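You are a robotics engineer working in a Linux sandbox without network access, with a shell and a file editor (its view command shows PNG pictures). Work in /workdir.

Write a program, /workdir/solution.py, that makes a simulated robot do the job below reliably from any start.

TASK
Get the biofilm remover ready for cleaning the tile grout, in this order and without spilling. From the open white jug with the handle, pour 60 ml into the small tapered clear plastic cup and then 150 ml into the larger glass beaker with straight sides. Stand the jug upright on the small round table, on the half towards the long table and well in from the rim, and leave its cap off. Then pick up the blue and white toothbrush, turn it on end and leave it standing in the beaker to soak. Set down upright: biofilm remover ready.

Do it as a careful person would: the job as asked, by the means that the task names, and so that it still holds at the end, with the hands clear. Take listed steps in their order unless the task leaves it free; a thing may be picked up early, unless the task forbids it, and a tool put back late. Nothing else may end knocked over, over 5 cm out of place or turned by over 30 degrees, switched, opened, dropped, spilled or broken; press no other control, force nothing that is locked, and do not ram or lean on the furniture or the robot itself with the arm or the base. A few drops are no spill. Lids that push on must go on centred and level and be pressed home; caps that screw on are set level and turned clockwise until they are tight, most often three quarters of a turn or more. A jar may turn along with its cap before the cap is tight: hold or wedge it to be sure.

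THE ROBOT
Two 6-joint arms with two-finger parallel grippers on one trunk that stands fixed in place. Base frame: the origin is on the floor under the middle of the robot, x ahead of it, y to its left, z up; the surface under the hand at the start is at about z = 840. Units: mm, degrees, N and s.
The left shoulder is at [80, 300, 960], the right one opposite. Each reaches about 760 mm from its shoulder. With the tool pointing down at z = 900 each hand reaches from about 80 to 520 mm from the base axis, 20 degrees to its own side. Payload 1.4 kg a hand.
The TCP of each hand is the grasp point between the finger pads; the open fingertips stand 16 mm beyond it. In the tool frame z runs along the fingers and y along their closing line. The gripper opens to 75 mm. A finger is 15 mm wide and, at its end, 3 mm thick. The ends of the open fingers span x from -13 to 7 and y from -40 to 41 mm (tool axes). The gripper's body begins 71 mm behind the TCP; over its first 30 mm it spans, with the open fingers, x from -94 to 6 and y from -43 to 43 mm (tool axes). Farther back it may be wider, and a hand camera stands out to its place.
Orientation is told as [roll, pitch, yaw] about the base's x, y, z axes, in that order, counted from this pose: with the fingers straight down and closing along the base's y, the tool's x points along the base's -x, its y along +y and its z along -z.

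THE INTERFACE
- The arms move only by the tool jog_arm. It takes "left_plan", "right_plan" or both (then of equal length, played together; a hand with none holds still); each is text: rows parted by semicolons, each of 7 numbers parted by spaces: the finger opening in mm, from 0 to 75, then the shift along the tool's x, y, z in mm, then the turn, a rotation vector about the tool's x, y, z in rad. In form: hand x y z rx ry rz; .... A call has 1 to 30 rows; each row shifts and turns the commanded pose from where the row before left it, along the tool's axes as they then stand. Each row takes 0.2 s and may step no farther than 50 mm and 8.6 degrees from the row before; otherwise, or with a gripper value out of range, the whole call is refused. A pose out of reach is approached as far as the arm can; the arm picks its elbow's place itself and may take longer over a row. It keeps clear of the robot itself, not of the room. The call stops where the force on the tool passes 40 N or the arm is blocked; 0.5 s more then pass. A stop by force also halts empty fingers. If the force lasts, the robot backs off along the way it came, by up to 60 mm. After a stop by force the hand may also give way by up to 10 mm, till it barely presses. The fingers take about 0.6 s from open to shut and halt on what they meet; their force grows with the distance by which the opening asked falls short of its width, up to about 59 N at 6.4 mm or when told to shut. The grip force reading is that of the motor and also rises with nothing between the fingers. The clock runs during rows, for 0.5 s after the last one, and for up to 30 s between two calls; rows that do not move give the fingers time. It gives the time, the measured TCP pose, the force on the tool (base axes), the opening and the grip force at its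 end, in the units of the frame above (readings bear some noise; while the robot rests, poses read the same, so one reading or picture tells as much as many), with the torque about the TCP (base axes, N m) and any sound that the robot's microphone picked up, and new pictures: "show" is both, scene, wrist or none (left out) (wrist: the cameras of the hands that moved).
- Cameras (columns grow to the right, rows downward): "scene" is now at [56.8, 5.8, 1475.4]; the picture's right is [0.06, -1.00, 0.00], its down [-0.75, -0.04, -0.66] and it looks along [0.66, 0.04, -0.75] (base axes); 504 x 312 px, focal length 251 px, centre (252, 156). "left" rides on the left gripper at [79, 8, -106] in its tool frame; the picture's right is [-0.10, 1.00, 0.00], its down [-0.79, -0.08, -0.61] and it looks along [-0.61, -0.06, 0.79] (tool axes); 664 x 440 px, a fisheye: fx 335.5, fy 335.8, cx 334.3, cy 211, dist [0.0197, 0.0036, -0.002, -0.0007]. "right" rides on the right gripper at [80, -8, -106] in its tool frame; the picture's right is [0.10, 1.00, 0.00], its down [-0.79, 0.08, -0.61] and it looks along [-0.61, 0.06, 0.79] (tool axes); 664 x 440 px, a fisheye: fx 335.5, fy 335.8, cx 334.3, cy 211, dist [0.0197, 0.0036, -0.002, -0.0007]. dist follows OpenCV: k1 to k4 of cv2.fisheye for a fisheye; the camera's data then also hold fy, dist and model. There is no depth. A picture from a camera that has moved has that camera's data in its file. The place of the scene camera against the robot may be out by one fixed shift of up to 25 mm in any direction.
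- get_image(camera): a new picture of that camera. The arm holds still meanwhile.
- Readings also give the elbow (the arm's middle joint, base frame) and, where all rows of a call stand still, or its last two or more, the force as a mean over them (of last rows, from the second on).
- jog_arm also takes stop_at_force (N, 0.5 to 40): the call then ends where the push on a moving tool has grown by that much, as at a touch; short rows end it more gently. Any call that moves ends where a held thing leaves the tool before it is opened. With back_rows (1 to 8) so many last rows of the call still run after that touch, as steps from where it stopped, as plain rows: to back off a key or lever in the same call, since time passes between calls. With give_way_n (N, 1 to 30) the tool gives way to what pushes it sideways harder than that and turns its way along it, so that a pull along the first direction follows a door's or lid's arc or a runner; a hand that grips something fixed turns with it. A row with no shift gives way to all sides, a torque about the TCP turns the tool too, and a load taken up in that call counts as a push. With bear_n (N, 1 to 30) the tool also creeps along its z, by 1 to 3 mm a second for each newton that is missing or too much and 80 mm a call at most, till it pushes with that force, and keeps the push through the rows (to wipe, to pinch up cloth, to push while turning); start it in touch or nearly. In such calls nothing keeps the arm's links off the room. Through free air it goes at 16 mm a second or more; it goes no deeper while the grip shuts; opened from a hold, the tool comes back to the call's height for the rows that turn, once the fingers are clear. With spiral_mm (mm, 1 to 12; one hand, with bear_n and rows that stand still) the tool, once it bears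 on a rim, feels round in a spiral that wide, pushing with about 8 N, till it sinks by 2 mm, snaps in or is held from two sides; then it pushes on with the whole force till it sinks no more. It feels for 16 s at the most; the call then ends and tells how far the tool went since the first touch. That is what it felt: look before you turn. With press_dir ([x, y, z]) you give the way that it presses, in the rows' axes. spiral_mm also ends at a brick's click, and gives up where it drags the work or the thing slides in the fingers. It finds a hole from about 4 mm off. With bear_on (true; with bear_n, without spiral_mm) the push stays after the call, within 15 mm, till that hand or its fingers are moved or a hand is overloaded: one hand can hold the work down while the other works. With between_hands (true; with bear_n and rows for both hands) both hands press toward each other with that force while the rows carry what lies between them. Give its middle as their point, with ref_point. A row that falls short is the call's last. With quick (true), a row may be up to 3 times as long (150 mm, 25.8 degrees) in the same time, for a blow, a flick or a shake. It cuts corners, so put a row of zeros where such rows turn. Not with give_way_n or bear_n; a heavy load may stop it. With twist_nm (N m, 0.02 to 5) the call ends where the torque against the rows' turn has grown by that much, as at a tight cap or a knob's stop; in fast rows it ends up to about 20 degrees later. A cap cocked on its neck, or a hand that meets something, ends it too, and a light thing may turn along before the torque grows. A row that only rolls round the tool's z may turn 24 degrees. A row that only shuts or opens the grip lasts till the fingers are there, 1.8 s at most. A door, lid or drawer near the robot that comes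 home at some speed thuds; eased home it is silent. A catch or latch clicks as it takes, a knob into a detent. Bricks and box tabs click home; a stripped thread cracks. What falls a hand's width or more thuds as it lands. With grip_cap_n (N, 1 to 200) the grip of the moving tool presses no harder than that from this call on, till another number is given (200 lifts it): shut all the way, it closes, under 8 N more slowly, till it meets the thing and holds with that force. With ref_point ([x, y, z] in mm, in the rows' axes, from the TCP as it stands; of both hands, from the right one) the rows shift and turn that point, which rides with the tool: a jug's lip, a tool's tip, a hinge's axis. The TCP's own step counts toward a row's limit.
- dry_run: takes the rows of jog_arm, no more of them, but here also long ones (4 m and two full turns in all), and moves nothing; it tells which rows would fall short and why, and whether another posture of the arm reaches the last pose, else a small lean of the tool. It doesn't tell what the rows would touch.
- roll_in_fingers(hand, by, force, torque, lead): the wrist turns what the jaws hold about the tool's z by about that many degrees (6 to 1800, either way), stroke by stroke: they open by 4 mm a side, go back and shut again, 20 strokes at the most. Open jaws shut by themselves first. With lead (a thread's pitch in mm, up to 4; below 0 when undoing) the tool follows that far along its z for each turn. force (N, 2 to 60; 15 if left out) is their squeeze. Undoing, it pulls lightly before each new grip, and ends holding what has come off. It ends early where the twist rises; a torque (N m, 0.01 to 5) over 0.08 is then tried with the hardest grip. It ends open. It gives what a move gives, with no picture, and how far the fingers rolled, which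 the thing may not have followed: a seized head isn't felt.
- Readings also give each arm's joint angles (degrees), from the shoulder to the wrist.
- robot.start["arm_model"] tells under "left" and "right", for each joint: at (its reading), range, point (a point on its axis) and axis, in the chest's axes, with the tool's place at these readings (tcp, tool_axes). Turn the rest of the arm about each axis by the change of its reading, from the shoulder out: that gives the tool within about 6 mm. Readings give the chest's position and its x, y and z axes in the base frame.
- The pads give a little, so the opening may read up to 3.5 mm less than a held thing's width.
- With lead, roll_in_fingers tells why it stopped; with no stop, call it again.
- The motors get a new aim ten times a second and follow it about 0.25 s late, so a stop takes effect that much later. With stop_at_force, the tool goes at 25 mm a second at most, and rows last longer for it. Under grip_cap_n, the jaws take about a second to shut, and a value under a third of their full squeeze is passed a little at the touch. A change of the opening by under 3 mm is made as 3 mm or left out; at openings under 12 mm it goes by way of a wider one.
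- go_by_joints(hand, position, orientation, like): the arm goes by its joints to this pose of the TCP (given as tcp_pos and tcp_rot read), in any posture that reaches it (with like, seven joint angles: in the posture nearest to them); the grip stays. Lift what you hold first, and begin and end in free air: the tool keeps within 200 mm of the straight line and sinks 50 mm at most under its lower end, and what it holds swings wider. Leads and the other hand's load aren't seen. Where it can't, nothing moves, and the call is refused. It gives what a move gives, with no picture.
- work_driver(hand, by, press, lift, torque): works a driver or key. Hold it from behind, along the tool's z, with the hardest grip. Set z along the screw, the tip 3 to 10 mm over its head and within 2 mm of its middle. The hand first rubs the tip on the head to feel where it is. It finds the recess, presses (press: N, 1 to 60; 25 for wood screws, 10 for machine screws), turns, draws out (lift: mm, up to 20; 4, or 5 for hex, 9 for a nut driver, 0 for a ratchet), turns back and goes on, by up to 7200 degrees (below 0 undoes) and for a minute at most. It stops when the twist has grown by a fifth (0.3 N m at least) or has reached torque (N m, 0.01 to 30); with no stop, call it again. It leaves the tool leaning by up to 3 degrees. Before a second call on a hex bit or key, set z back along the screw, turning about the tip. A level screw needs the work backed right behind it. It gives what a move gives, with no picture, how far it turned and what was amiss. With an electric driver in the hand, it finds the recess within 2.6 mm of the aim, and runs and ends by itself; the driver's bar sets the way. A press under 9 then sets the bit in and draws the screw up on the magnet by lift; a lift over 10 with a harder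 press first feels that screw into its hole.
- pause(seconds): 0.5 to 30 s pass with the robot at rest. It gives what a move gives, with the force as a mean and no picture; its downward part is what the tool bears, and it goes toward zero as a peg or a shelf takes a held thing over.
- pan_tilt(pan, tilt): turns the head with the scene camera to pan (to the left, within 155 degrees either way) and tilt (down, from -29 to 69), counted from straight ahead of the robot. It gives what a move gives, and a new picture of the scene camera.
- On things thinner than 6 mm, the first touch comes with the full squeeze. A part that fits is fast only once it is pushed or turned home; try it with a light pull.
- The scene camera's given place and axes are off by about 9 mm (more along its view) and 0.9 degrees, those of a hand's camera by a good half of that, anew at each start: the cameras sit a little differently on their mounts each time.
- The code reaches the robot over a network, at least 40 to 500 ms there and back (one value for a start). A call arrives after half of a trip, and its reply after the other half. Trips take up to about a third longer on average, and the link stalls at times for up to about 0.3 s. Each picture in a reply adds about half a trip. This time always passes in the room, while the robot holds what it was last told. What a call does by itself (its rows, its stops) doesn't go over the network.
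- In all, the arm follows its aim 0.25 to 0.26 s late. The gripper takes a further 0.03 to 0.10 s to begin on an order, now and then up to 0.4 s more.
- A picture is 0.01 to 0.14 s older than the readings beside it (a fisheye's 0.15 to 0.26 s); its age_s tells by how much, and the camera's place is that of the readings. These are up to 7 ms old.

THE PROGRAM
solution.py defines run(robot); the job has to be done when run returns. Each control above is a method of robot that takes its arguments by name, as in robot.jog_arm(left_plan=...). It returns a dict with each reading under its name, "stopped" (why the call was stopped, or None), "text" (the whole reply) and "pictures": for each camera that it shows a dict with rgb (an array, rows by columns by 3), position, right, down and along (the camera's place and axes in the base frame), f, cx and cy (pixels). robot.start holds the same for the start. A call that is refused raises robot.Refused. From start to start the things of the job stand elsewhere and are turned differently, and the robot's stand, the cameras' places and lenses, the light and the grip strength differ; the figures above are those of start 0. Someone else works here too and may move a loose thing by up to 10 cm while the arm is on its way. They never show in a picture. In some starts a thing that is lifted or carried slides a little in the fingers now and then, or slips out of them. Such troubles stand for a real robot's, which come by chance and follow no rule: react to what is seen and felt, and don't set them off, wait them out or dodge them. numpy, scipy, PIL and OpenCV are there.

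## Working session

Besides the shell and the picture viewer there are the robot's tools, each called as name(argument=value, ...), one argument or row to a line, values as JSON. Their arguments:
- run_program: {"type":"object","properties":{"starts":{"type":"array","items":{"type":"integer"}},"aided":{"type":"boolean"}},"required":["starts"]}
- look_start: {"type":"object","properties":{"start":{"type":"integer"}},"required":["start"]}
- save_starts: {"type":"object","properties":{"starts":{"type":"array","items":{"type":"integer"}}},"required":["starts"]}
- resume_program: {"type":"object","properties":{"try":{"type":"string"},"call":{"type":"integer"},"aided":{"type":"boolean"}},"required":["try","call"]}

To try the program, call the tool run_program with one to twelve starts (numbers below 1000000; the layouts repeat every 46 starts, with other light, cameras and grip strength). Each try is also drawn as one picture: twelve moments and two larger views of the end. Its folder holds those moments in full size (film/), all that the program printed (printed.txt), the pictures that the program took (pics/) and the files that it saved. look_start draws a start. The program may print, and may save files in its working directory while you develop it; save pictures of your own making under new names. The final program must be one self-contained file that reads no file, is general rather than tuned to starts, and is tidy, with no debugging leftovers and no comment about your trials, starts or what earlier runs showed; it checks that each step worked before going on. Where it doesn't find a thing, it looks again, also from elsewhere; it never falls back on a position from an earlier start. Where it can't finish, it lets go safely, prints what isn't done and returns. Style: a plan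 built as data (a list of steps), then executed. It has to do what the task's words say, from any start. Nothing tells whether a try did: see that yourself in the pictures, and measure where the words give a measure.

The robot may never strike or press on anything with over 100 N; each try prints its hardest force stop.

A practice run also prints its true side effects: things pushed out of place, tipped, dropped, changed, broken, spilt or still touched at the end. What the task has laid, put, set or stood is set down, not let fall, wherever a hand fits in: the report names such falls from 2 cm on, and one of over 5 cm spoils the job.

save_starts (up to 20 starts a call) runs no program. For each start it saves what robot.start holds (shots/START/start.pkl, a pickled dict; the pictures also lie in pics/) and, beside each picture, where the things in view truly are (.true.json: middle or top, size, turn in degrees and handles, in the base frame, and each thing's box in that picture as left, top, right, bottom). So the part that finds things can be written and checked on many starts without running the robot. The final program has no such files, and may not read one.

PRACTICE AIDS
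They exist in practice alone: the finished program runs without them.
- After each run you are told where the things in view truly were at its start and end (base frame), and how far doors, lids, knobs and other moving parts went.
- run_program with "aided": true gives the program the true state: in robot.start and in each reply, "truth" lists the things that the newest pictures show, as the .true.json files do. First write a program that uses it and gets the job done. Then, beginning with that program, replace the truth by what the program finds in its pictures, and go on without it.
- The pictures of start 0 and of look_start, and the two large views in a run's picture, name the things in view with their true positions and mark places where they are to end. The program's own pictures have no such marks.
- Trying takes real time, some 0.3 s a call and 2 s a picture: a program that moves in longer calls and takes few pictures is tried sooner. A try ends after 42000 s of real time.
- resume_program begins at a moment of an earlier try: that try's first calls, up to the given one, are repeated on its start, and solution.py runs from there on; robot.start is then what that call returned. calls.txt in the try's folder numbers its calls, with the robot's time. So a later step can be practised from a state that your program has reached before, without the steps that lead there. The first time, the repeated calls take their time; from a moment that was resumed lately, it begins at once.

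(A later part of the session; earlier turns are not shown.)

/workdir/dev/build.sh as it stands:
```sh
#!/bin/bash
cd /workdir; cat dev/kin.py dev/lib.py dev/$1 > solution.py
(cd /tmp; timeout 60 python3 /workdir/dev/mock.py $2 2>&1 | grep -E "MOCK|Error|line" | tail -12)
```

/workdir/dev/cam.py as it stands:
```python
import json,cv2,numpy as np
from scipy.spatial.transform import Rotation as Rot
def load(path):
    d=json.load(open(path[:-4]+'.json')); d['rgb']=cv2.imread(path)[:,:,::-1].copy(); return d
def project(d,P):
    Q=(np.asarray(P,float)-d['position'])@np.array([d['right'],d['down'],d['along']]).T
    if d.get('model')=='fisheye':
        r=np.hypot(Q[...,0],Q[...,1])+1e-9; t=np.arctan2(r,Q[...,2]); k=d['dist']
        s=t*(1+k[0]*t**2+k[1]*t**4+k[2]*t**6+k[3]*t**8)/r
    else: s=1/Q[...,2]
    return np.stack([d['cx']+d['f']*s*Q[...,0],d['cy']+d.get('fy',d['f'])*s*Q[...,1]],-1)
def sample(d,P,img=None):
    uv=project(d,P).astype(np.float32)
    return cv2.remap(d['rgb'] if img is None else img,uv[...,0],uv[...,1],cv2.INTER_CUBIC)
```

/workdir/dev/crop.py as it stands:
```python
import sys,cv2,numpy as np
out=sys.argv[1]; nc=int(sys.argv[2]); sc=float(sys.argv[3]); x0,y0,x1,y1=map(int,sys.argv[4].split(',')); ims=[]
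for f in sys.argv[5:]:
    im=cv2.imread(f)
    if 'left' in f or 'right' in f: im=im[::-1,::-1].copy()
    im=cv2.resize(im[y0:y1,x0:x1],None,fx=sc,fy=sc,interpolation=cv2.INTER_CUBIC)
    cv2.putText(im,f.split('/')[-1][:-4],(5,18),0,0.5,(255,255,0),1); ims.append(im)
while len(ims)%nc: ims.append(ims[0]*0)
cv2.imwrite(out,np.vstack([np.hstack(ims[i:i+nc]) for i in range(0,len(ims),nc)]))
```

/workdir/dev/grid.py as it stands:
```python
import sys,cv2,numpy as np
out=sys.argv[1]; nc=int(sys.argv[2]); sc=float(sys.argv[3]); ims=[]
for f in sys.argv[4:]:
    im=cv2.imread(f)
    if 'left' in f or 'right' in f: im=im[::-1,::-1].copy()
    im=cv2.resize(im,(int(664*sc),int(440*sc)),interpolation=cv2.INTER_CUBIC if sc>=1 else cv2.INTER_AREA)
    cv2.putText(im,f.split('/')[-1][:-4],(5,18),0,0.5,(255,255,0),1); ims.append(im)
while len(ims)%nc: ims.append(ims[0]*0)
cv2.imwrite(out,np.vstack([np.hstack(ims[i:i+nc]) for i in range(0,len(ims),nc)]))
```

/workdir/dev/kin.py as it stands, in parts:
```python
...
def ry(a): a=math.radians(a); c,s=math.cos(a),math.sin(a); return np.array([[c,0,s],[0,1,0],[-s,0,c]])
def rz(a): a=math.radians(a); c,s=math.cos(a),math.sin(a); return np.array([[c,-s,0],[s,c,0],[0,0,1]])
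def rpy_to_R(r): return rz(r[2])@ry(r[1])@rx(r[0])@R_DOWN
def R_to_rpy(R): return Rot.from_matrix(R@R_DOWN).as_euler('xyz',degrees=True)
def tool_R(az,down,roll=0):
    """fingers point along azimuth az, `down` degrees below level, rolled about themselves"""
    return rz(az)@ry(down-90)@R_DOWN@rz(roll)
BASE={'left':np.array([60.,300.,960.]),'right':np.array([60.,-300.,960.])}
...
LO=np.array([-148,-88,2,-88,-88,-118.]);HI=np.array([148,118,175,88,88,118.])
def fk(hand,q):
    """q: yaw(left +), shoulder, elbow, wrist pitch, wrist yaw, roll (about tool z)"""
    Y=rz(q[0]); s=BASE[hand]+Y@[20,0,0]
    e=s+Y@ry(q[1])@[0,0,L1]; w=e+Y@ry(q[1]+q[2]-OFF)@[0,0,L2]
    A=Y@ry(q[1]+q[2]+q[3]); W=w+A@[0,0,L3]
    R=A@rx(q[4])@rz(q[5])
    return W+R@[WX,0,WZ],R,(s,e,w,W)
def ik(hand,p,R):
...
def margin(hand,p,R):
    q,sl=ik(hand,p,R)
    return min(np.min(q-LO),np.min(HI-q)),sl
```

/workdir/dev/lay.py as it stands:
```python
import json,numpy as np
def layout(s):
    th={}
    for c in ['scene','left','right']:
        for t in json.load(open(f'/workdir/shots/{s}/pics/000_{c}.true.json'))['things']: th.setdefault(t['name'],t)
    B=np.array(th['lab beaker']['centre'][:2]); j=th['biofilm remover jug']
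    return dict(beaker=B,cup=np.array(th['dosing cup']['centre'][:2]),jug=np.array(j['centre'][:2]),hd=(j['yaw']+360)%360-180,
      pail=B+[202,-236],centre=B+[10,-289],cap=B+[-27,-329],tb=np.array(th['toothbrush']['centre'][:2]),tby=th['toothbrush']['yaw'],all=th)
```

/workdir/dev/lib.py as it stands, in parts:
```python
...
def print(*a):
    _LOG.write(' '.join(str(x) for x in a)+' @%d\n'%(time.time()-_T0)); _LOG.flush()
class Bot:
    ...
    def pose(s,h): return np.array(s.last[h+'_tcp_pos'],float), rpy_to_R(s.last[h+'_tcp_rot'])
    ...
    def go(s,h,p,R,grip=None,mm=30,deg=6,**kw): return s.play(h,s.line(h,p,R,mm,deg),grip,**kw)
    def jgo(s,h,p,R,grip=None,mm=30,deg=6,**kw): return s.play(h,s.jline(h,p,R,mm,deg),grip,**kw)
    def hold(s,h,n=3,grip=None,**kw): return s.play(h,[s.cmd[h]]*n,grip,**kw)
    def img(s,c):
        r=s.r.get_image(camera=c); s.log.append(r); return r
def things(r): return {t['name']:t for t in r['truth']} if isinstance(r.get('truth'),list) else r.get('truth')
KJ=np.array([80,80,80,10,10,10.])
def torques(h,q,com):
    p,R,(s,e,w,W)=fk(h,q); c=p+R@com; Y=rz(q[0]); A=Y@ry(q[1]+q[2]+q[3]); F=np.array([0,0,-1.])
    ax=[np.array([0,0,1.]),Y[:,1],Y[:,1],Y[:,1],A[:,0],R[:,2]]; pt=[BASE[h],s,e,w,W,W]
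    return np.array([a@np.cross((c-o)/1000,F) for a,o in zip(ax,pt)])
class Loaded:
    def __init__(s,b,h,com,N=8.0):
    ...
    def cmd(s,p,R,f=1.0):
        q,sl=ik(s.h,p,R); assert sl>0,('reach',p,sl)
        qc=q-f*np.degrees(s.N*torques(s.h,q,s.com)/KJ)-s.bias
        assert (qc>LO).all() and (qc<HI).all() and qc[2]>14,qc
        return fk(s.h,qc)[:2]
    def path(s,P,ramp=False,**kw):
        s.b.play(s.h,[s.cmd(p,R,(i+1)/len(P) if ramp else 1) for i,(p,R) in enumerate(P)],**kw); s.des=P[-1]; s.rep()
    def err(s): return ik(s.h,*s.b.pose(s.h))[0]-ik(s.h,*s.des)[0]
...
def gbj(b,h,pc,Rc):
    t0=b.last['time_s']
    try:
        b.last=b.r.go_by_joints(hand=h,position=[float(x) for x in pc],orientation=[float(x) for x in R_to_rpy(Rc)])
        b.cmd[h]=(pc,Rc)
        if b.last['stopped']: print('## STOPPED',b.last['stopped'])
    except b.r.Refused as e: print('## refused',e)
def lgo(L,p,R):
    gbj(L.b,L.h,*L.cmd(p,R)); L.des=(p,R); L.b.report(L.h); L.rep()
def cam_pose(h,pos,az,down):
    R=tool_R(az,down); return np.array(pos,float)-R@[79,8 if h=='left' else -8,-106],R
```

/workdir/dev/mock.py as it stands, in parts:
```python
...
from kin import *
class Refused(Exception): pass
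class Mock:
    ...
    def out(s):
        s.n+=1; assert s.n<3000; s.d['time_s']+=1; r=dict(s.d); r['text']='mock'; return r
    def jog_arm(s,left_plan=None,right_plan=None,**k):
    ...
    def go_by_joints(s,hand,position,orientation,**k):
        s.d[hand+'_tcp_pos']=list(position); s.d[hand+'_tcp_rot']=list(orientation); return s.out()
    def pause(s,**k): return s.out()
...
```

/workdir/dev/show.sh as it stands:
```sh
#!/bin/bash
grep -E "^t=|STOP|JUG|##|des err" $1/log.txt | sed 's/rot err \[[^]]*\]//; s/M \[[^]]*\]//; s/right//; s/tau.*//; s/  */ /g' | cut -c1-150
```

View /workdir/dev/g.png

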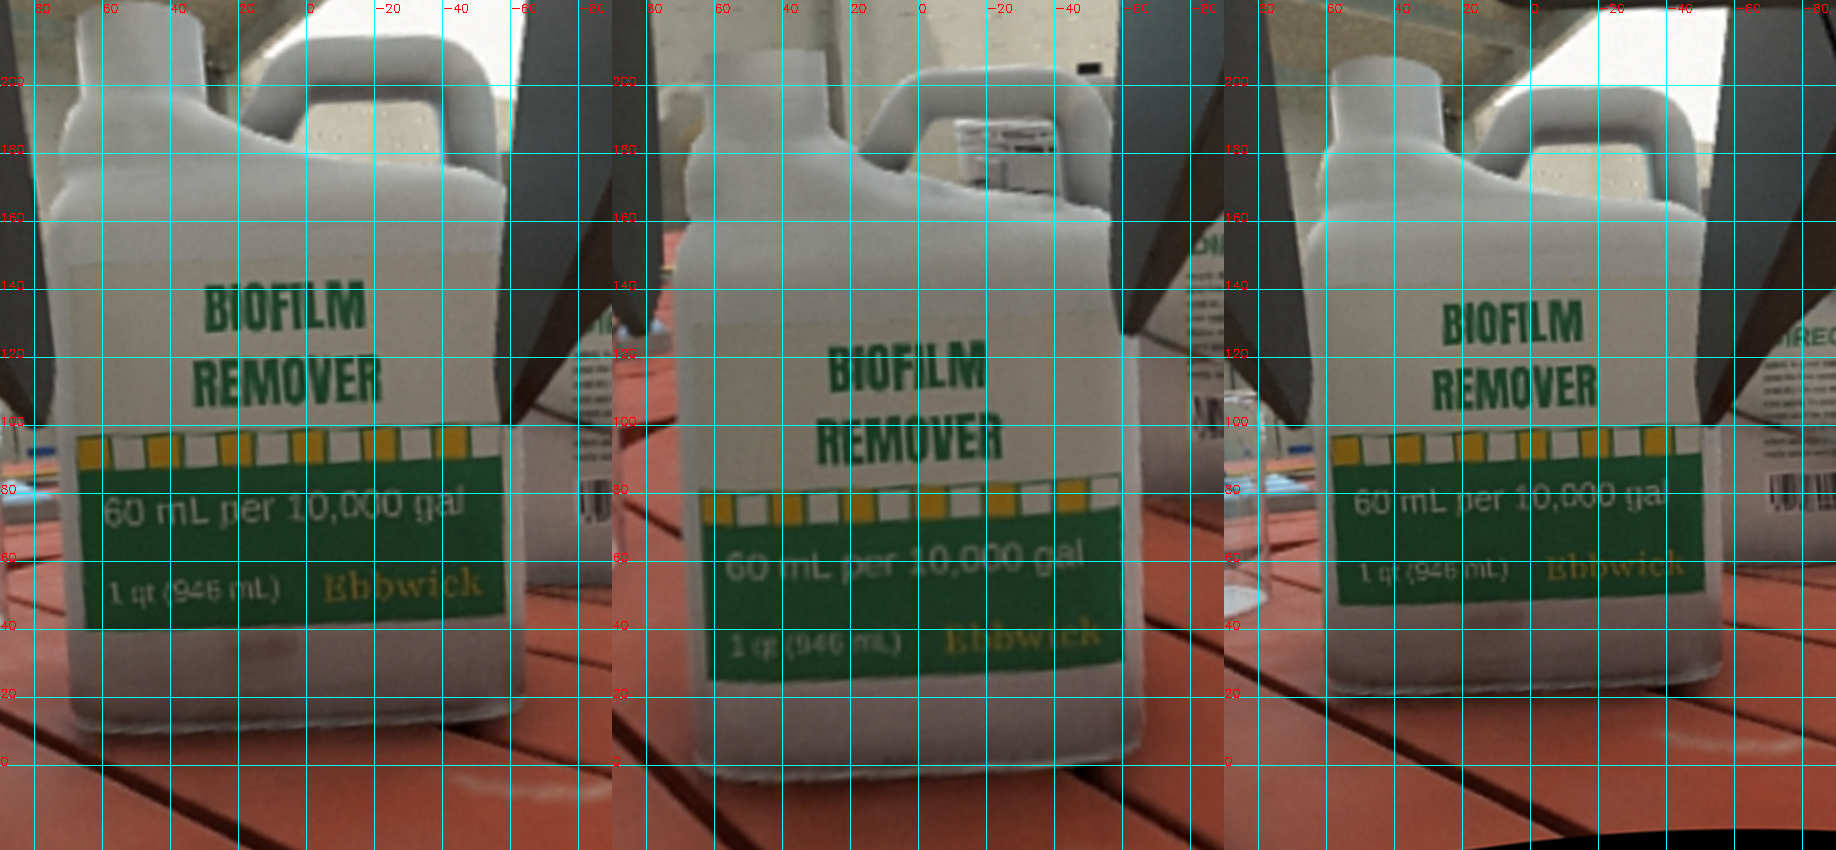

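```bash
cd /workdir
cat > dev/plan2.py <<'E'
import sys; sys.path.insert(0,'/workdir/dev')
from kin import *; from lay import layout
def box(x,y,z,st=16):
    g=[np.linspace(a,b,max(2,int(abs(b-a)/st)+2)) for a,b in (x,y,z)]
    return np.stack(np.meshgrid(*g),-1).reshape(-1,3)
a=np.radians(np.arange(0,360,22.5)); ring=np.c_[np.cos(a),np.sin(a)]
sec=np.vstack([ring*14+np.sign(ring.round(6))*[49.5,18],[[x,y] for x in (-30,-15,15,30) for y in(-32,32)]])
J=np.vstack([np.c_[sec,np.full(len(sec),z)] for z in np.linspace(0,135,10)]+[np.c_[ring*r+[41,0],np.full(16,z)] for r,z in((24,160),(17.5,175),(17.5,196))]+[box((-60,12),(-8,8),(150,190))])
F=np.array([[x,s*(33+20*t),16-87*t] for t in np.linspace(0,1,7) for x in np.linspace(-13-81*t,7,6) for s in (-1,1)])
H=np.vstack([F,box((-94,7),(-52,52),(-101,-71)),box((-78,-10),(-34,34),(-240,-101)),box((60,100),(-28,12),(-126,-90))])
G=(np.array([float(sys.argv[2]),0,112.]),tool_R(0,float(sys.argv[1])))
P=np.vstack([J,G[0]+H@G[1].T])
def need(L,V,psi,side,th,phi=90,m=12):
    R=rz(psi+side*phi)@ry(th)@rz(-side*phi); lip=np.array([42,0,196.])+rz(side*phi)@[17,0,0]
    Q=(P-lip)@R.T; xy=Q[:,:2]+V
    cl=np.linalg.norm(xy-L['pail'],axis=1).min()-105
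    fl=np.zeros(len(Q))
    for k,r,h in (('cup',30,68),('beaker',37,95)): fl=np.where(np.linalg.norm(xy-L[k],axis=1)<r+m,np.maximum(fl,h),fl)
    hh=(fl+m-Q[:,2]).max()
    p=np.r_[V,840+hh]+R@(G[0]-lip); mg,sl=margin('right',p,R@G[1])
    return (hh,cl) if mg>3 and sl>4 else None
for s in (2,6,8,9,13,14,19,20,26,27,30,32,33,34,36,37,39,42,44):
    L=layout(s); out=[]
    for phi in (90,80,70,60):
        best=(-99,0,0)
        for psi in range(-70,50,1):
            v=need(L,L['cup'],psi,1,78,phi)
            if v and min(v[1],25)-v[0]*.01>min(best[0],25)-best[1]*.01: best=(round(v[1]),round(v[0]),psi)
        out.append(best)
    print(s,'D',round(np.linalg.norm(L['cup']-[60,-300])),*out)
E
python3 dev/plan2.py 15 -40 > /tmp/a; python3 dev/plan2.py 8 -44 >/tmp/b; paste /tmp/a /tmp/b
```

```text
2 D 762 (9, 150, -21) (-1, 124, -8) (-15, 100, 6) (-53, 94, 28)	2 D 762 (25, 155, -28) (18, 125, -16) (6, 102, -2) (-17, 94, 16)
6 D 767 (5, 153, -19) (-3, 125, -7) (-21, 101, 8) (-64, 94, 31)	6 D 767 (23, 155, -26) (15, 125, -14) (2, 102, 0) (-23, 94, 18)
8 D 744 (6, 157, -28) (-5, 128, -15) (-18, 103, -1) (-44, 94, 17)	8 D 744 (20, 159, -34) (10, 132, -21) (0, 104, -8) (-15, 94, 7)
9 D 793 (-31, 145, -6) (-44, 121, 7) (-71, 96, 24) (-99, 0, 0)	9 D 793 (-6, 151, -14) (-15, 122, -2) (-31, 96, 12) (-99, 0, 0)
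13 D 744 (38, 149, -22) (28, 124, -9) (19, 105, 3) (-3, 94, 20)	13 D 744 (25, 147, -17) (28, 123, -9) (27, 102, 0) (22, 94, 11)
14 D 734 (30, 145, -25) (26, 121, -14) (19, 100, -2) (2, 94, 15)	14 D 734 (26, 147, -23) (27, 118, -15) (26, 96, -6) (20, 94, 6)
19 D 739 (8, 142, -21) (0, 118, -8) (-11, 94, 6) (-28, 94, 23)	19 D 739 (19, 147, -28) (12, 117, -15) (4, 94, -2) (-9, 94, 14)
20 D 714 (25, 148, -27) (21, 121, -16) (13, 100, -3) (1, 94, 12)	20 D 714 (25, 147, -27) (26, 121, -19) (24, 98, -10) (16, 94, 4)
26 D 759 (4, 155, -16) (-9, 128, -3) (-25, 105, 11) (-62, 94, 32)	26 D 759 (27, 159, -23) (15, 128, -10) (2, 107, 3) (-24, 94, 20)
27 D 749 (6, 145, -18) (-3, 118, -5) (-15, 96, 9) (-41, 94, 28)	27 D 749 (19, 147, -24) (12, 118, -12) (3, 94, 1) (-15, 94, 18)
30 D 764 (-10, 153, -14) (-19, 128, -2) (-39, 103, 13) (-75, 94, 35)	30 D 764 (13, 159, -21) (7, 128, -10) (-8, 106, 4) (-38, 94, 22)
32 D 740 (27, 149, -29) (18, 121, -15) (9, 100, -2) (-10, 94, 16)	32 D 740 (25, 147, -28) (26, 122, -20) (21, 98, -9) (9, 94, 7)
33 D 751 (-1, 153, -21) (-12, 124, -8) (-25, 100, 6) (-54, 94, 25)	33 D 751 (16, 155, -28) (6, 125, -15) (-4, 101, -2) (-25, 94, 15)
34 D 768 (-12, 157, -13) (-22, 128, -1) (-42, 105, 14) (-72, 94, 41)	34 D 768 (11, 159, -20) (2, 128, -8) (-15, 106, 6) (-43, 94, 24)
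36 D 768 (16, 153, -16) (6, 128, -4) (-14, 107, 11) (-56, 94, 34)	36 D 768 (25, 155, -19) (32, 128, -12) (13, 109, 3) (-16, 94, 21)
37 D 743 (28, 141, -19) (25, 117, -9) (16, 94, 4) (-3, 94, 22)	37 D 743 (28, 138, -19) (25, 113, -9) (26, 94, -1) (16, 94, 13)
39 D 747 (2, 150, -22) (-8, 124, -9) (-22, 100, 5) (-46, 94, 23)	39 D 747 (17, 155, -29) (8, 125, -16) (-2, 101, -3) (-19, 94, 13)
42 D 747 (20, 149, -27) (12, 122, -14) (1, 100, 0) (-22, 94, 19)	42 D 747 (25, 151, -30) (24, 124, -21) (16, 98, -8) (1, 94, 9)
44 D 752 (18, 153, -17) (6, 128, -4) (-11, 107, 10) (-42, 94, 29)	44 D 752 (34, 155, -22) (29, 128, -11) (16, 110, 2) (-7, 94, 18)
```

```bash
cd /workdir; cat >> dev/lib.py <<'E'
def box(x,y,z,st=16):
    g=[np.linspace(a,b,max(2,int(abs(b-a)/st)+2)) for a,b in (x,y,z)]
    return np.stack(np.meshgrid(*g),-1).reshape(-1,3)
_a=np.radians(np.arange(0,360,22.5)); ring=np.c_[np.cos(_a),np.sin(_a)]
sec=np.vstack([ring*14+np.sign(ring.round(6))*[49.5,18],[[x,y] for x in (-30,-15,15,30) for y in(-32,32)]])
JUG=np.vstack([np.c_[sec,np.full(len(sec),z)] for z in np.linspace(0,135,10)]+[np.c_[ring*r+[41,0],np.full(16,z)] for r,z in((24,160),(17.5,175),(17.5,196))]+[box((-60,12),(-8,8),(150,190))])
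FING=np.array([[x,s*(33+20*t),16-87*t] for t in np.linspace(0,1,7) for x in np.linspace(-13-81*t,7,6) for s in (-1,1)])
HANDP=np.vstack([FING,box((-94,7),(-52,52),(-101,-71)),box((-78,-10),(-34,34),(-240,-101)),box((60,100),(-28,12),(-126,-90))])
G=(np.array([-40,0,112.]),tool_R(0,12))
PTS=np.vstack([JUG,G[0]+HANDP@G[1].T])
def tilt(psi,phi,th): return rz(psi+phi)@ry(th)@rz(-phi),np.array([42,0,196.])+rz(phi)@[16,0,0]
def need(L,V,psi,phi,th,m=12):
    R,lip=tilt(psi,phi,th); Q=(PTS-lip)@R.T; xy=Q[:,:2]+V
    fl=np.zeros(len(Q))
    for k,r,h in (('cup',30,68),('beaker',37,95),('pail',110,186)): fl=np.where(np.linalg.norm(xy-L[k],axis=1)<r+m,np.maximum(fl,h),fl)
    return (fl+m-Q[:,2]).max()
def lip_pose(V,h,psi,phi,th):
    R,lip=tilt(psi,phi,th); return np.r_[V,840+h]+R@(G[0]-lip),R@G[1]
def true_jug(r,R0):
    t=things(r).get('biofilm remover jug')
    if not t: return None
    c=np.array(t['centre']); hv=np.array(t['handles'][0])-c
    from scipy.optimize import least_squares
    def res(w):
        R=Rot.from_rotvec(w).as_matrix()@R0
        return np.r_[R@[-28.5,0,84]-hv,1.5*((math.degrees(math.atan2(-R[1,0],-R[0,0]))-t['yaw']+180)%360-180),1.5*(math.degrees(math.acos(min(1,R[2,2])))-t['tilt'])]
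    R=Rot.from_rotvec(least_squares(res,np.zeros(3)+1e-3).x).as_matrix()@R0
    return c-R@[0,0,98],R
def motion(a,b):
    d=np.abs(cv2.GaussianBlur(a.astype(np.float32).mean(2),(0,0),1)-cv2.GaussianBlur(b.astype(np.float32).mean(2),(0,0),1))
    return d
def project(d,P):
    Q=(np.asarray(P,float)-d['position'])@np.array([d['right'],d['down'],d['along']]).T
    if d.get('model')=='fisheye':
        r=np.hypot(Q[...,0],Q[...,1])+1e-9; t=np.arctan2(r,Q[...,2]); k=d['dist']
        s=t*(1+k[0]*t**2+k[1]*t**4+k[2]*t**6+k[3]*t**8)/r
    else: s=1/Q[...,2]
    return np.stack([d['cx']+d['f']*s*Q[...,0],d['cy']+d.get('fy',d['f'])*s*Q[...,1]],-1)
E
cat > dev/e13.py <<'E'
def run(robot):
    b=Bot(robot)
    b.go('right',[330,-320,980],b.cmd['right'][1])
    b.go('left',[300,380,1000],b.cmd['left'][1])
    T=things(b.img('scene'))
    j=T['biofilm remover jug']; c=np.array(j['centre']); c[2]=840; hd=(j['yaw']+360)%360-180
    Y={'cup':np.array(T['dosing cup']['centre'][:2]),'beaker':np.array(T['lab beaker']['centre'][:2])}; Y['pail']=Y['beaker']+[202,-236]
    Rj=rz(hd); p,R=c+Rj@G[0],Rj@G[1]
    b.jgo('right',p-Rj@[100,0,-20],R,grip=75)
    b.go('right',p-Rj@[55,0,0],R)
    b.go('right',p,R,mm=10)
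    b.hold('right',6,grip=0,show='wrist')
    L=Loaded(b,'right',G[1].T@(np.array([0,0,55.])-G[0]),N=9.0)
    lgo(L,p+[0,0,60],R); L.bias+=0.7*L.err()
    lgo(L,p+[0,0,120],R); b.img('right')
    k='cup'; V=Y[k]; best=None
    for phi in (-90,-80):
        for psi in range(-40,80,4):
            h=max(125,need(Y,V,psi,phi,74))
            if all(margin('right',*lip_pose(V,h+dh,psi,phi,th))[1]>8 for th,dh in((62,25),(74,0),(86,0))):
                cam=psi+141; bz=math.degrees(math.atan2(*(Y['beaker']-V)[::-1]))
                cost=h+(phi+90)*.5+max(0,35-abs(cam-bz))*1.0
                if best is None or cost<best[0]: best=(cost,h,psi,phi)
    _,h0,psi,phi=best; print('## plan',best)
    rad=(V-[60,-300])/np.linalg.norm(V-[60,-300]); dirn=rz(psi+phi)[:2,0]; off=np.zeros(3)
    def at(th,back=0,up=0):
        W=V-8*dirn-rad*back; h=max(h0-max(0,th-74)*1.5,need(Y,W,psi,phi,th))+up
        p,R=lip_pose(W,h,psi,phi,th); lgo(L,p+off,R); return np.r_[W,840+h]
    def fix(goal,g=1.0):
        r=b.img('scene'); tj=true_jug(r,b.pose('right')[1]@G[1].T)
        lip=tj[0]+tj[1]@tilt(psi,phi,0)[1]; print('## lip err',np.round(lip-goal,1),'tilt',things(r)['biofilm remover jug']['tilt'])
        off[:]-=g*(lip-goal)
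    def look(wait=0.5):
        b.last=robot.pause(seconds=wait); r=b.img('right'); return r['pictures']['right']
    at(0,130,15); at(22,90,20); fix(at(42,45,20),.8); fix(at(58,0,10)); fix(at(62)); look()
    for th in np.arange(65,88,1.5):
        goal=at(th); a=look(); a2=look()
        u=project(a,np.r_[V,860]).astype(int); m=motion(a['rgb'],a2['rgb'])[max(0,u[1]-60):u[1]+60,max(0,u[0]-60):u[0]+60]
        print('## th',th,'motion',(m>8).sum(),(m>14).sum(),u)
        if (m>8).sum()>150: break
        if th in(68,74): fix(goal,.6)
    fix(goal,0)
    for n in range(4): look(.8)
    at(th-5); look(); look(1.5)
    at(th+1)
    for n in range(5): look(.8)
    at(th-5); look(); look(1.5)
    at(58,0,10); look(); at(42,45,20); look(); at(22,90,20); at(0,130,15); look()
    lgo(L,p+[0,0,120],R); lgo(L,p+[0,0,25],R); lgo(L,p+[0,0,-5],R); gbj(b,'right',p,R); b.hold('right',4,grip=75)
    b.go('right',p-Rj@[100,0,-20],R); b.jgo('right',[330,-320,980],tool_R(0,80))
    b.jgo('left',*cam_pose('left',np.r_[V,840]+rz(140)@[300,0,130],-40,35),show='wrist')
E
for s in 19 20 12; do dev/build.sh e13.py $s; grep plan /tmp/log.txt; done
```

```text
  File "/workdir/dev/mock.py", line 33, in <module>
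    m.run(Mock(int(sys.argv[1]))); print('MOCK OK')
  File "/workdir/solution.py", line 205, in run
  File "/workdir/solution.py", line 198, in at
  File "/workdir/solution.py", line 130, in lgo
  File "/workdir/solution.py", line 106, in cmd
AssertionError: ('reach', array([ 734.19091373,  182.39960094, 1073.91738487]), -111.82635317414463)
## plan (np.float64(164.71338568650103), np.float64(139.11209104149657), -16, -80) @0
  File "/workdir/dev/mock.py", line 33, in <module>
    m.run(Mock(int(sys.argv[1]))); print('MOCK OK')
  File "/workdir/solution.py", line 205, in run
  File "/workdir/solution.py", line 198, in at
  File "/workdir/solution.py", line 130, in lgo
  File "/workdir/solution.py", line 106, in cmd
AssertionError: ('reach', array([ 750.45790324,  112.46602299, 1035.28329345]), -89.62693061862149)
## plan (np.float64(148.0327291833472), np.float64(137.41336554218802), -28, -80) @0
  File "/workdir/dev/mock.py", line 33, in <module>
    m.run(Mock(int(sys.argv[1]))); print('MOCK OK')
  File "/workdir/solution.py", line 205, in run
  File "/workdir/solution.py", line 198, in at
  File "/workdir/solution.py", line 130, in lgo
  File "/workdir/solution.py", line 106, in cmd
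AssertionError: ('reach', array([756.05433821, -76.3292213 , 877.46006945]), -98.7803042836)
## plan (125.0, 125, 68, -90) @0
```

```bash
cd /workdir; python3 - <<'E'
s=open('dev/mock.py').read()
s=s.replace("        s.n+=1; assert","""        j=[t for t in s.d['truth'] if t['name']=='biofilm remover jug'][0]
        p=np.array(s.d['right_tcp_pos']);R=rpy_to_R(s.d['right_tcp_rot'])
        if s.d['right_width']<10:
            if not getattr(s,'held',None): s.held=(R.T@(np.array(j['centre'])-p),R.T@rz(j['yaw']+180))
            c=p+R@s.held[0]-([0,0,100] if s.sag else 0); Rj=(rz(s.az)@ry(17)@rz(-s.az) if s.sag else np.eye(3))@R@s.held[1]
            j.update(centre=list(c),handles=[list(c+Rj@[-28.5,0,84])],yaw=math.degrees(math.atan2(-Rj[1,0],-Rj[0,0])),tilt=math.degrees(math.acos(min(1,Rj[2,2]))))
        else: s.held=None
        s.n+=1; assert""").replace("s.n=0","s.n=0; s.sag=False")
s=s.replace("        s.d[hand+'_tcp_pos']=list(position)","""        if s.d['right_width']<10 and hand=='right':
            q0=q=ik(hand,np.array(position),rpy_to_R(orientation))[0]
            for _ in range(8): q=q0+np.degrees(9*torques(hand,q,np.array([47,0,51.]))/KJ)
            position,R=fk(hand,q)[:2]; orientation=R_to_rpy(R)
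        s.d[hand+'_tcp_pos']=list(position)""")
s=s.replace("class Refused","""KJ=np.array([80,80,80,10,10,10.])
def torques(h,q,com):
    p,R,(s,e,w,W)=fk(h,q); c=p+R@com; Y=rz(q[0]); A=Y@ry(q[1]+q[2]+q[3]); F=np.array([0,0,-1.])
    ax=[np.array([0,0,1.]),Y[:,1],Y[:,1],Y[:,1],A[:,0],R[:,2]]; pt=[BASE[h],s,e,w,W,W]
    return np.array([a@np.cross((c-o)/1000,F) for a,o in zip(ax,pt)])
class Refused""")
open('dev/mock.py','w').write(s)
s=open('dev/lib.py').read()
s=s.replace("        q,sl=ik(s.h,p,R); assert sl>0,('reach',p,sl)\n","""        q,sl=ik(s.h,p,R)
        if sl<1: print('## reach',sl); q[1]+=(q[2]-21)/2; q[3]+=(q[2]-21)/2; q[2]=21
""").replace("assert (qc>LO).all() and (qc<HI).all() and qc[2]>14,qc","qc=np.clip(qc,[-148,-88,15,-88,-88,-118],HI)")
open('dev/lib.py','w').write(s)
E
for s in 19 20 12; do dev/build.sh e13.py $s; grep -E "plan|reach" /tmp/log.txt; done
```

```text
MOCK OK
## plan (np.float64(164.71338568650103), np.float64(139.11209104149657), -16, -80) @0
MOCK OK
## plan (np.float64(148.0327291833472), np.float64(137.41336554218802), -28, -80) @0
MOCK OK
## plan (125.0, 125, 68, -90) @0
```

run_program(
  starts=[19,20,12],
  aided=true,
)

```text
start 19: the program ran to its end; ended at 80 s after 73 calls; force stops 0; side effects: beaker tipped; beaker was pushed out of place; picture: runs/020_start19/film.png
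truly, at the start (base frame, mm): biofilm remover jug middle [556.0, -96.0, 938.0], turned -161.0 degrees; dosing cup middle [733.0, 6.0, 874.0], turned 156.0 degrees; lab beaker middle [621.0, 102.0, 887.0], turned 135.0 degrees; round table end top [730.0, -87.0, 840.0], turned 135.0 degrees; toothbrush middle [516.0, 21.0, 848.0], turned -135.0 degrees; jug cap middle [594.0, -226.0, 851.0], turned 135.0 degrees; stirring rod middle [665.0, 467.0, 843.0], turned 143.0 degrees; pail handle middle [756.0, -201.0, 912.0], turned to -0.0 degrees (shut 0.0, open 251.0)
truly, at the end (base frame, mm): biofilm remover jug middle [551.0, -98.0, 938.0], turned -168.0 degrees; dosing cup middle [733.0, 6.0, 874.0], turned 156.0 degrees; lab beaker middle [541.0, 315.0, 33.0], turned -168.0 degrees; round table end top [730.0, -87.0, 840.0], turned 135.0 degrees; toothbrush middle [516.0, 21.0, 848.0], turned -135.0 degrees; jug cap middle [594.0, -226.0, 851.0], turned 135.0 degrees; tablet pail middle [823.0, -133.0, 930.0], turned 135.0 degrees; pail lid middle [823.0, -133.0, 1015.0], turned 135.0 degrees; pail handle middle [756.0, -201.0, 912.0], turned to -0.0 degrees (shut 0.0, open 251.0); tile sample middle [884.0, 318.0, 849.0], turned 137.0 degrees; stirring rod middle [665.0, 467.0, 843.0], turned 143.0 degrees
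truly, parts that move: pail handle turns from 0 (shut) to 251 (open) degrees: -0 at the start, -0 to -0 on the way, -0 at the end

start 20: the program ran to its end; ended at 79 s after 73 calls; force stops 1, the hardest at 40 N; side effects: beaker broken; spilled 23 ml or g; something was spilt; picture: runs/020_start20/film.png
truly, at the start (base frame, mm): biofilm remover jug middle [559.0, -130.0, 938.0], turned -150.0 degrees; dosing cup middle [730.0, -52.0, 874.0], turned -168.0 degrees; lab beaker middle [621.0, 32.0, 887.0], turned 135.0 degrees; round table end top [730.0, -158.0, 840.0], turned 135.0 degrees; toothbrush middle [516.0, -49.0, 848.0], turned -135.0 degrees; jug cap middle [594.0, -297.0, 851.0], turned 135.0 degrees; stirring rod middle [665.0, 396.0, 843.0], turned 143.0 degrees; measuring jug middle [403.0, 615.0, 912.0], turned 155.0 degrees; pail handle middle [756.0, -271.0, 912.0], turned to -0.0 degrees (shut 0.0, open 251.0); meter hood middle [625.0, 639.0, 904.0], turned to -0.0 degrees (shut 0.0, open 105.0); tablet pail middle [823.0, -204.0, 930.0], turned 135.0 degrees
truly, at the end (base frame, mm): biofilm remover jug middle [529.0, -156.0, 938.0], turned -150.0 degrees; dosing cup middle [730.0, -52.0, 874.0], turned -168.0 degrees; lab beaker middle [-5740.0, 140.0, -60046.0], turned 2.0 degrees; round table end top [730.0, -158.0, 840.0], turned 135.0 degrees; toothbrush middle [516.0, -49.0, 848.0], turned -135.0 degrees; jug cap middle [594.0, -297.0, 851.0], turned 135.0 degrees; tablet pail middle [823.0, -204.0, 930.0], turned 135.0 degrees; pail lid middle [823.0, -204.0, 1015.0], turned 135.0 degrees; tile sample middle [884.0, 247.0, 849.0], turned 137.0 degrees; pail handle middle [756.0, -271.0,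 912.0], turned to -0.0 degrees (shut 0.0, open 251.0); stirring rod middle [665.0, 396.0, 843.0], turned 143.0 degrees
truly, parts that move: pail handle turns from 0 (shut) to 251 (open) degrees: -0 at the start, -0 to -0 on the way, -0 at the end; meter hood turns from 0 (shut) to 105 (open) degrees: -0 at the start, -0 to -0 on the way, -0 at the end

start 12: the program ran to its end; ended at 73 s after 78 calls; force stops 0; side effects: none; picture: runs/020_start12/film.png
truly, at the start (base frame, mm): biofilm remover jug middle [541.0, -128.0, 938.0], turned -147.0 degrees; dosing cup middle [704.0, -86.0, 874.0], turned 167.0 degrees; lab beaker middle [621.0, 32.0, 887.0], turned 135.0 degrees; round table end top [730.0, -158.0, 840.0], turned 135.0 degrees; toothbrush middle [516.0, -49.0, 848.0], turned -135.0 degrees; jug cap middle [594.0, -297.0, 851.0], turned 135.0 degrees; stirring rod middle [665.0, 396.0, 843.0], turned 143.0 degrees; measuring jug middle [403.0, 615.0, 912.0], turned 155.0 degrees; pail handle middle [756.0, -271.0, 912.0], turned to -0.0 degrees (shut 0.0, open 251.0); meter hood middle [625.0, 639.0, 904.0], turned to -0.0 degrees (shut 0.0, open 105.0); tablet pail middle [823.0, -204.0, 930.0], turned 135.0 degrees
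truly, at the end (base frame, mm): biofilm remover jug middle [515.0, -151.0, 938.0], turned -149.0 degrees; dosing cup middle [704.0, -86.0, 874.0], turned 167.0 degrees; lab beaker middle [621.0, 32.0, 887.0], turned 135.0 degrees; round table end top [730.0, -158.0, 840.0], turned 135.0 degrees; toothbrush middle [515.0, -48.0, 848.0], turned -135.0 degrees; jug cap middle [594.0, -297.0, 851.0], turned 135.0 degrees; pail lid middle [823.0, -204.0, 1015.0], turned 135.0 degrees; tablet pail middle [823.0, -204.0, 930.0], turned 135.0 degrees; pail handle middle [756.0, -271.0, 912.0], turned to -0.0 degrees (shut 0.0, open 251.0); stirring rod middle [665.0, 396.0, 843.0], turned 143.0 degrees; tile sample middle [884.0, 247.0, 849.0], turned 137.0 degrees
truly, parts that move: pail handle turns from 0 (shut) to 251 (open) degrees: -0 at the start, -0 to -0 on the way, -0 at the end; meter hood turns from 0 (shut) to 105 (open) degrees: -0 at the start, -0 to -0 on the way, -0 at the end
```

```bash
cd /workdir; for s in 19 20 12; do echo == $s; grep -E "##|STOP" runs/020_start$s/log.txt | cut -c1-110; tail -1 runs/020_start$s/log.txt | grep -o '@.*'; cat runs/020_start$s/printed.txt | head -5; done; ls runs/020_start12/pics | grep png | tr '\n' ' '
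```

```text
== 19
## plan (np.float64(164.71338568650103), np.float64(139.11209104149657), -16, -80) @29
## lip err [8.7 6.7 0.4] tilt 43 @39
## lip err [3.8 3.5 1.9] tilt 59 @80
## lip err [  1.4   2.1 -27.2] tilt 61 @167
## th 65.0 motion 235 34 [137 149] @409
## lip err [1.3 0.7 1.7] tilt 65 @420
@1060
== 20
## plan (np.float64(148.0327291833472), np.float64(137.41336554218802), -28, -80) @29
## lip err [ 42.5  26.6 -35.4] tilt 54 @80
## lip err [ 14.9  19.1 -27.3] tilt 66 @179
## lip err [ 3.1  2.3 29.3] tilt 70 @267
## th 65.0 motion 455 103 [166  90] @648
## lip err [-0.6  0.5 -0.7] tilt 72 @665
STOPPED stopped in row 2 (right hand): the force on the tool passed its limit at 40 N (the readings are from a
@2473
== 12
## plan (125.0, 125, 68, -90) @25
## lip err [-1.8 13.7 -7.1] tilt 43 @33
## lip err [4.3 1.2 1.8] tilt 59 @56
## lip err [-0.2  1.9  7.8] tilt 62 @62
## th 65.0 motion 121 17 [167 190] @172
## th 66.5 motion 11274 71 [166 194] @308
## lip err [-3.4  4.  -0.3] tilt 67 @317
@1054
000_left.png 000_right.png 000_scene.png 003_scene.png 008_right.png 011_right.png 016_scene.png 018_scene.png 020_scene.png 022_right.png 025_right.png 027_right.png 031_right.png 033_right.png 034_scene.png 036_right.png 038_right.png 040_right.png 043_right.png 046_right.png 048_right.png 052_right.png 054_right.png 056_right.png 059_right.png 061_right.png 064_right.png 067_right.png 070_right.png 073_right.png 078_right.png 088_left.png 
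```

View /workdir/runs/020_start20/film.png

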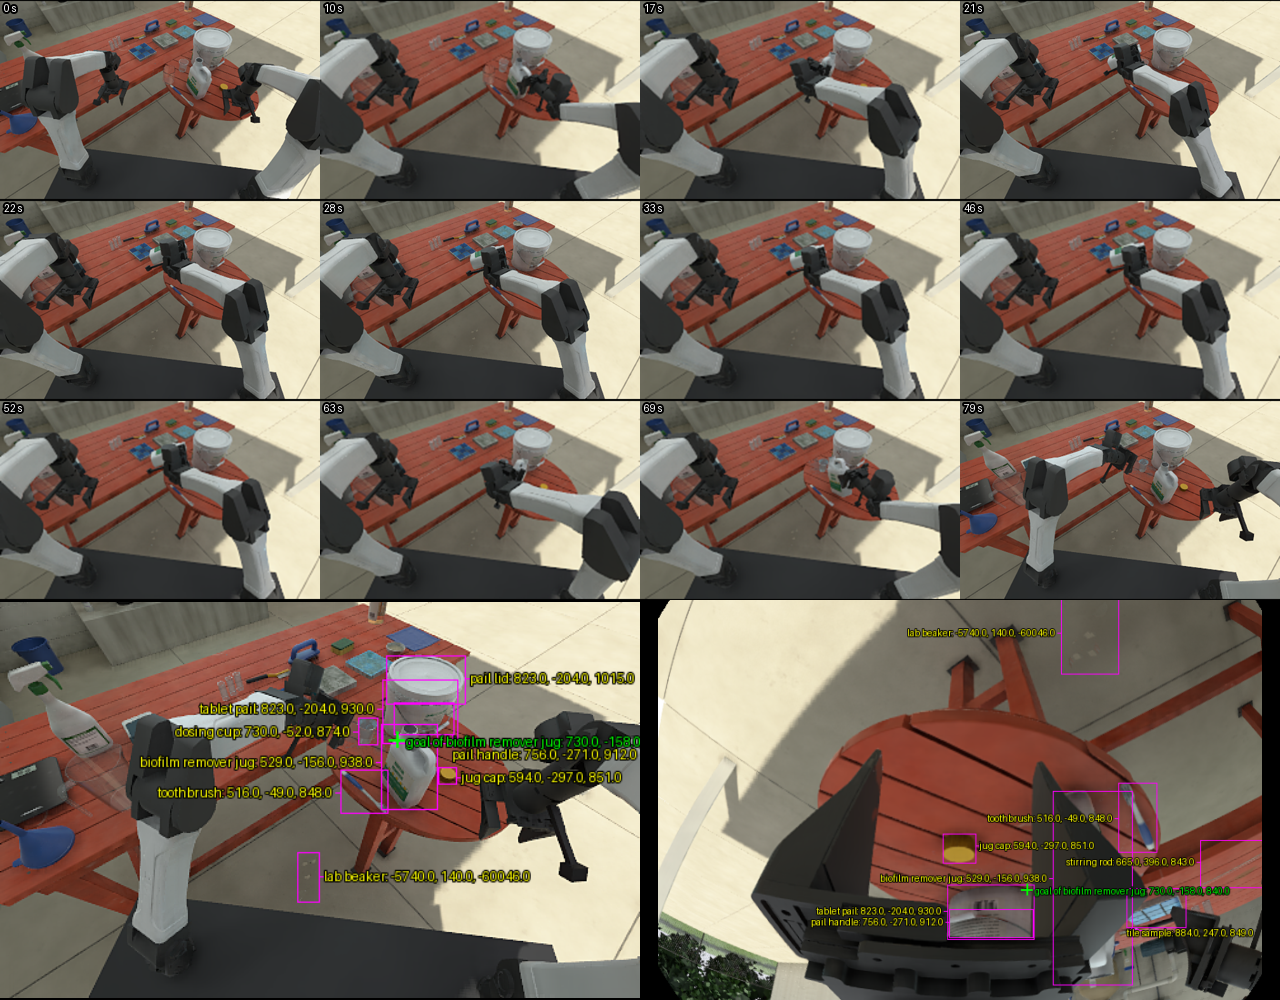

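```bash
cd /workdir; for s in 19 20; do echo == $s; dev/show.sh runs/020_start$s | sed -n 7,27p | cut -c1-125; done; cd runs; python3 ../dev/grid.py ../dev/g.png 4 0.7 020_start19/pics/{008,011}_right.png 020_start19/pics/016_scene.png 020_start19/pics/022_right.png 020_start20/pics/{008,011}_right.png 020_start20/pics/016_scene.png 020_start20/pics/022_right.png 020_start12/pics/{008,011}_right.png 020_start12/pics/016_scene.png 020_start12/pics/022_right.png
```

```text
== 19
t=13.6 [ 519.3 -108.3 1008.3] err [ -12.6 -4.8 -114. ] dq [ 0. 4.1 3.7 12. -0.1 -0. ] F [-0.4, -0.1, -13.6] w 60.1 58.2 @24
 des err [ 1.1 0.7 -3.7] dq [ 0. 0.7 0.5 -1.7 0. -0. ] 
t=14.6 [ 518.8 -109.6 1077.3] err [ -5.2 -2.5 -109.7] dq [-0.1 3.5 3.6 12. -0.3 0. ] F [0.4, 0.8, -11.9] w 60.1 58.1 @26
 des err [ 0.6 -0.6 5.3] dq [-0.1 -0.3 -0.1 -0.5 -0.1 0. ] 
## plan (np.float64(164.71338568650103), np.float64(139.11209104149657), -16, -80) @29
t=16.4 [ 5.327e+02 -3.000e-01 9.774e+02] err [-14.8 0.4 -79.4] dq [ 0.4 3.1 3.8 8.4 -4.5 0.3] F [-2.9, -4.2, -9.7] w 60.1 58.
 des err [-5.6 1. -1.6] dq [ 0.3 -0.9 0.9 1.4 -0.9 0.3] 
t=17.6 [ 575. 43.7 1088.4] err [ -6.9 3.6 -78.8] dq [ 0.2 2.3 3.6 8.1 -2.7 -1.6] F [-10.7, -10.7, -13.2] w 60.1 57.6 @35
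 des err [-2.8 -0.6 24.8] dq [ 0.2 -2.2 0.3 -1.2 0.2 0.2] 
t=18.8 [ 616.9 81.5 1097.1] err [ -2.7 6.2 -107.3] dq [ 0.2 3. 4. 10.9 -2. -3. ] F [-16.9, -14.2, -16.6] w 60.1 58.0 @38
 des err [-3.9 -0.5 21.1] dq [ 0.2 -2. 0.4 -0.5 -0.2 0.1] 
## lip err [8.7 6.7 0.4] tilt 43 @39
t=20.2 [ 653.8 104.8 1031.1] err [ -2.7 3.9 -126.5] dq [ 0.1 3.8 3.3 12.9 -1.3 -3.5] F [1.2, 0.8, -6.4] w 60.1 58.0 @68
 des err [-1.9 1. 23.2] dq [ 0.1 -1.6 -0.5 0.1 -0.1 0.4] 
## lip err [3.8 3.5 1.9] tilt 59 @80
t=21.6 [651.3 103.5 984.6] err [ -3.6 3. -153.9] dq [ 0.2 5.9 2.7 14.2 -0.9 -3.8] F [16.0, 14.8, -8.8] w 60.1 57.2 @154
 des err [-0.7 2.2 -2.2] dq [ 0.2 0.6 -1.1 1.1 0.1 0.3] 
## lip err [ 1.4 2.1 -27.2] tilt 61 @167
t=24.4 [ 651.1 102.7 1011.5] err [ 1.2 6.6 -154.4] dq [ 0.2 5.9 3.3 13. -1. -3.7] F [-1.1, -1.2, -11.7] w 60.1 57.3 @269
 des err [ 0.5 2.9 -1.4] dq [ 0.1 0.6 -0.5 -0.3 -0.1 0.5] 
## th 65.0 motion 235 34 [137 149] @409
== 20
t=13.6 [ 523.8 -151.2 1005.7] err [ -14.7 -6.2 -111.2] dq [-0.2 3.8 4.3 11.3 0.3 -0.1] F [1.7, -1.3, -11.6] w 59.6 56.2 @24
 des err [-0.6 -1.2 -6.3] dq [-0.2 0.6 1.2 -2. -0.3 -0.1] 
t=14.6 [ 527.1 -149.9 1079.6] err [ -3.6 -3.9 -104.1] dq [-0.2 3.7 3.3 11.5 0.3 -0.2] F [0.0, -0.7, -12.7] w 59.6 55.6 @26
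 des err [2.7 0.1 7.6] dq [-0.1 0. -0.8 -0.4 -0.1 -0.1] 
## plan (np.float64(148.0327291833472), np.float64(137.41336554218802), -28, -80) @29
t=16.5 [538.5 -32.8 991.2] err [-10. 6.1 -58.1] dq [ 0.4 2.3 2.9 6.5 -5.7 0.3] F [-6.5, -6.6, -9.2] w 59.2 53.0 @32
 des err [-4.6 3. 12.2] dq [ 0.6 -1.5 -0.3 1.6 -0.1 0.4] 
t=17.9 [ 584.7 5.3 1113.5] err [ -4. 8.8 -65.4] dq [ 0.3 2.7 2.1 7.7 -3.3 -1.6] F [-1.9, -0.2, -8.8] w 58.8 51.2 @35
 des err [-5. -0.6 27.3] dq [ 0.5 -1.6 -1.5 0.1 1.2 0.3] 
t=18.9 [ 633.4 39.7 1065. ] err [ -5. 5.7 -104.6] dq [ 0.2 3.6 3.5 10.8 -2.7 -3. ] F [-4.6, -3.4, -10.8] w 58.8 50.8 @65
 des err [-4.4 -0.1 14.8] dq [ 0.3 -1.3 -0.3 0.7 0.5 0.1] 
## lip err [ 42.5 26.6 -35.4] tilt 54 @80
t=20.4 [ 647.6 44.7 1008.4] err [ -3.8 4.8 -146. ] dq [ 0.1 6.2 3.1 12.9 -2. -4.4] F [16.0, 13.3, -6.8] w 58.8 51.0 @164
 des err [ -1.1 2.4 -10.1] dq [ 0.3 1.2 -1. 1.2 0.4 -0.3] 
## lip err [ 14.9 19.1 -27.3] tilt 66 @179
t=21.8 [ 634.6 26.4 1048.4] err [ -0.9 5.1 -124.1] dq [ 0.1 4.8 2.8 12.1 -1.4 -4.3] F [11.3, 9.3, -6.3] w 58.8 51.2 @252
 des err [ 0.5 2.2 11.6] dq [ 0.3 -0.1 -1.3 0. 0.7 -0.1] 
## lip err [ 3.1 2.3 29.3] tilt 70 @267
t=24.6 [ 631.2 24.3 1015.7] err [ -4.2 2.4 -129.3] dq [ 0.2 4.9 2.9 13. -1.1 -4.4] F [3.7, 3.7, -7.9] w 58.8 50.8 @460
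 des err [0.1 1.9 7.5] dq [ 0.3 -0. -1.2 0.6 0.8 -0.1] 
## th 65.0 motion 455 103 [166 90] @648
```

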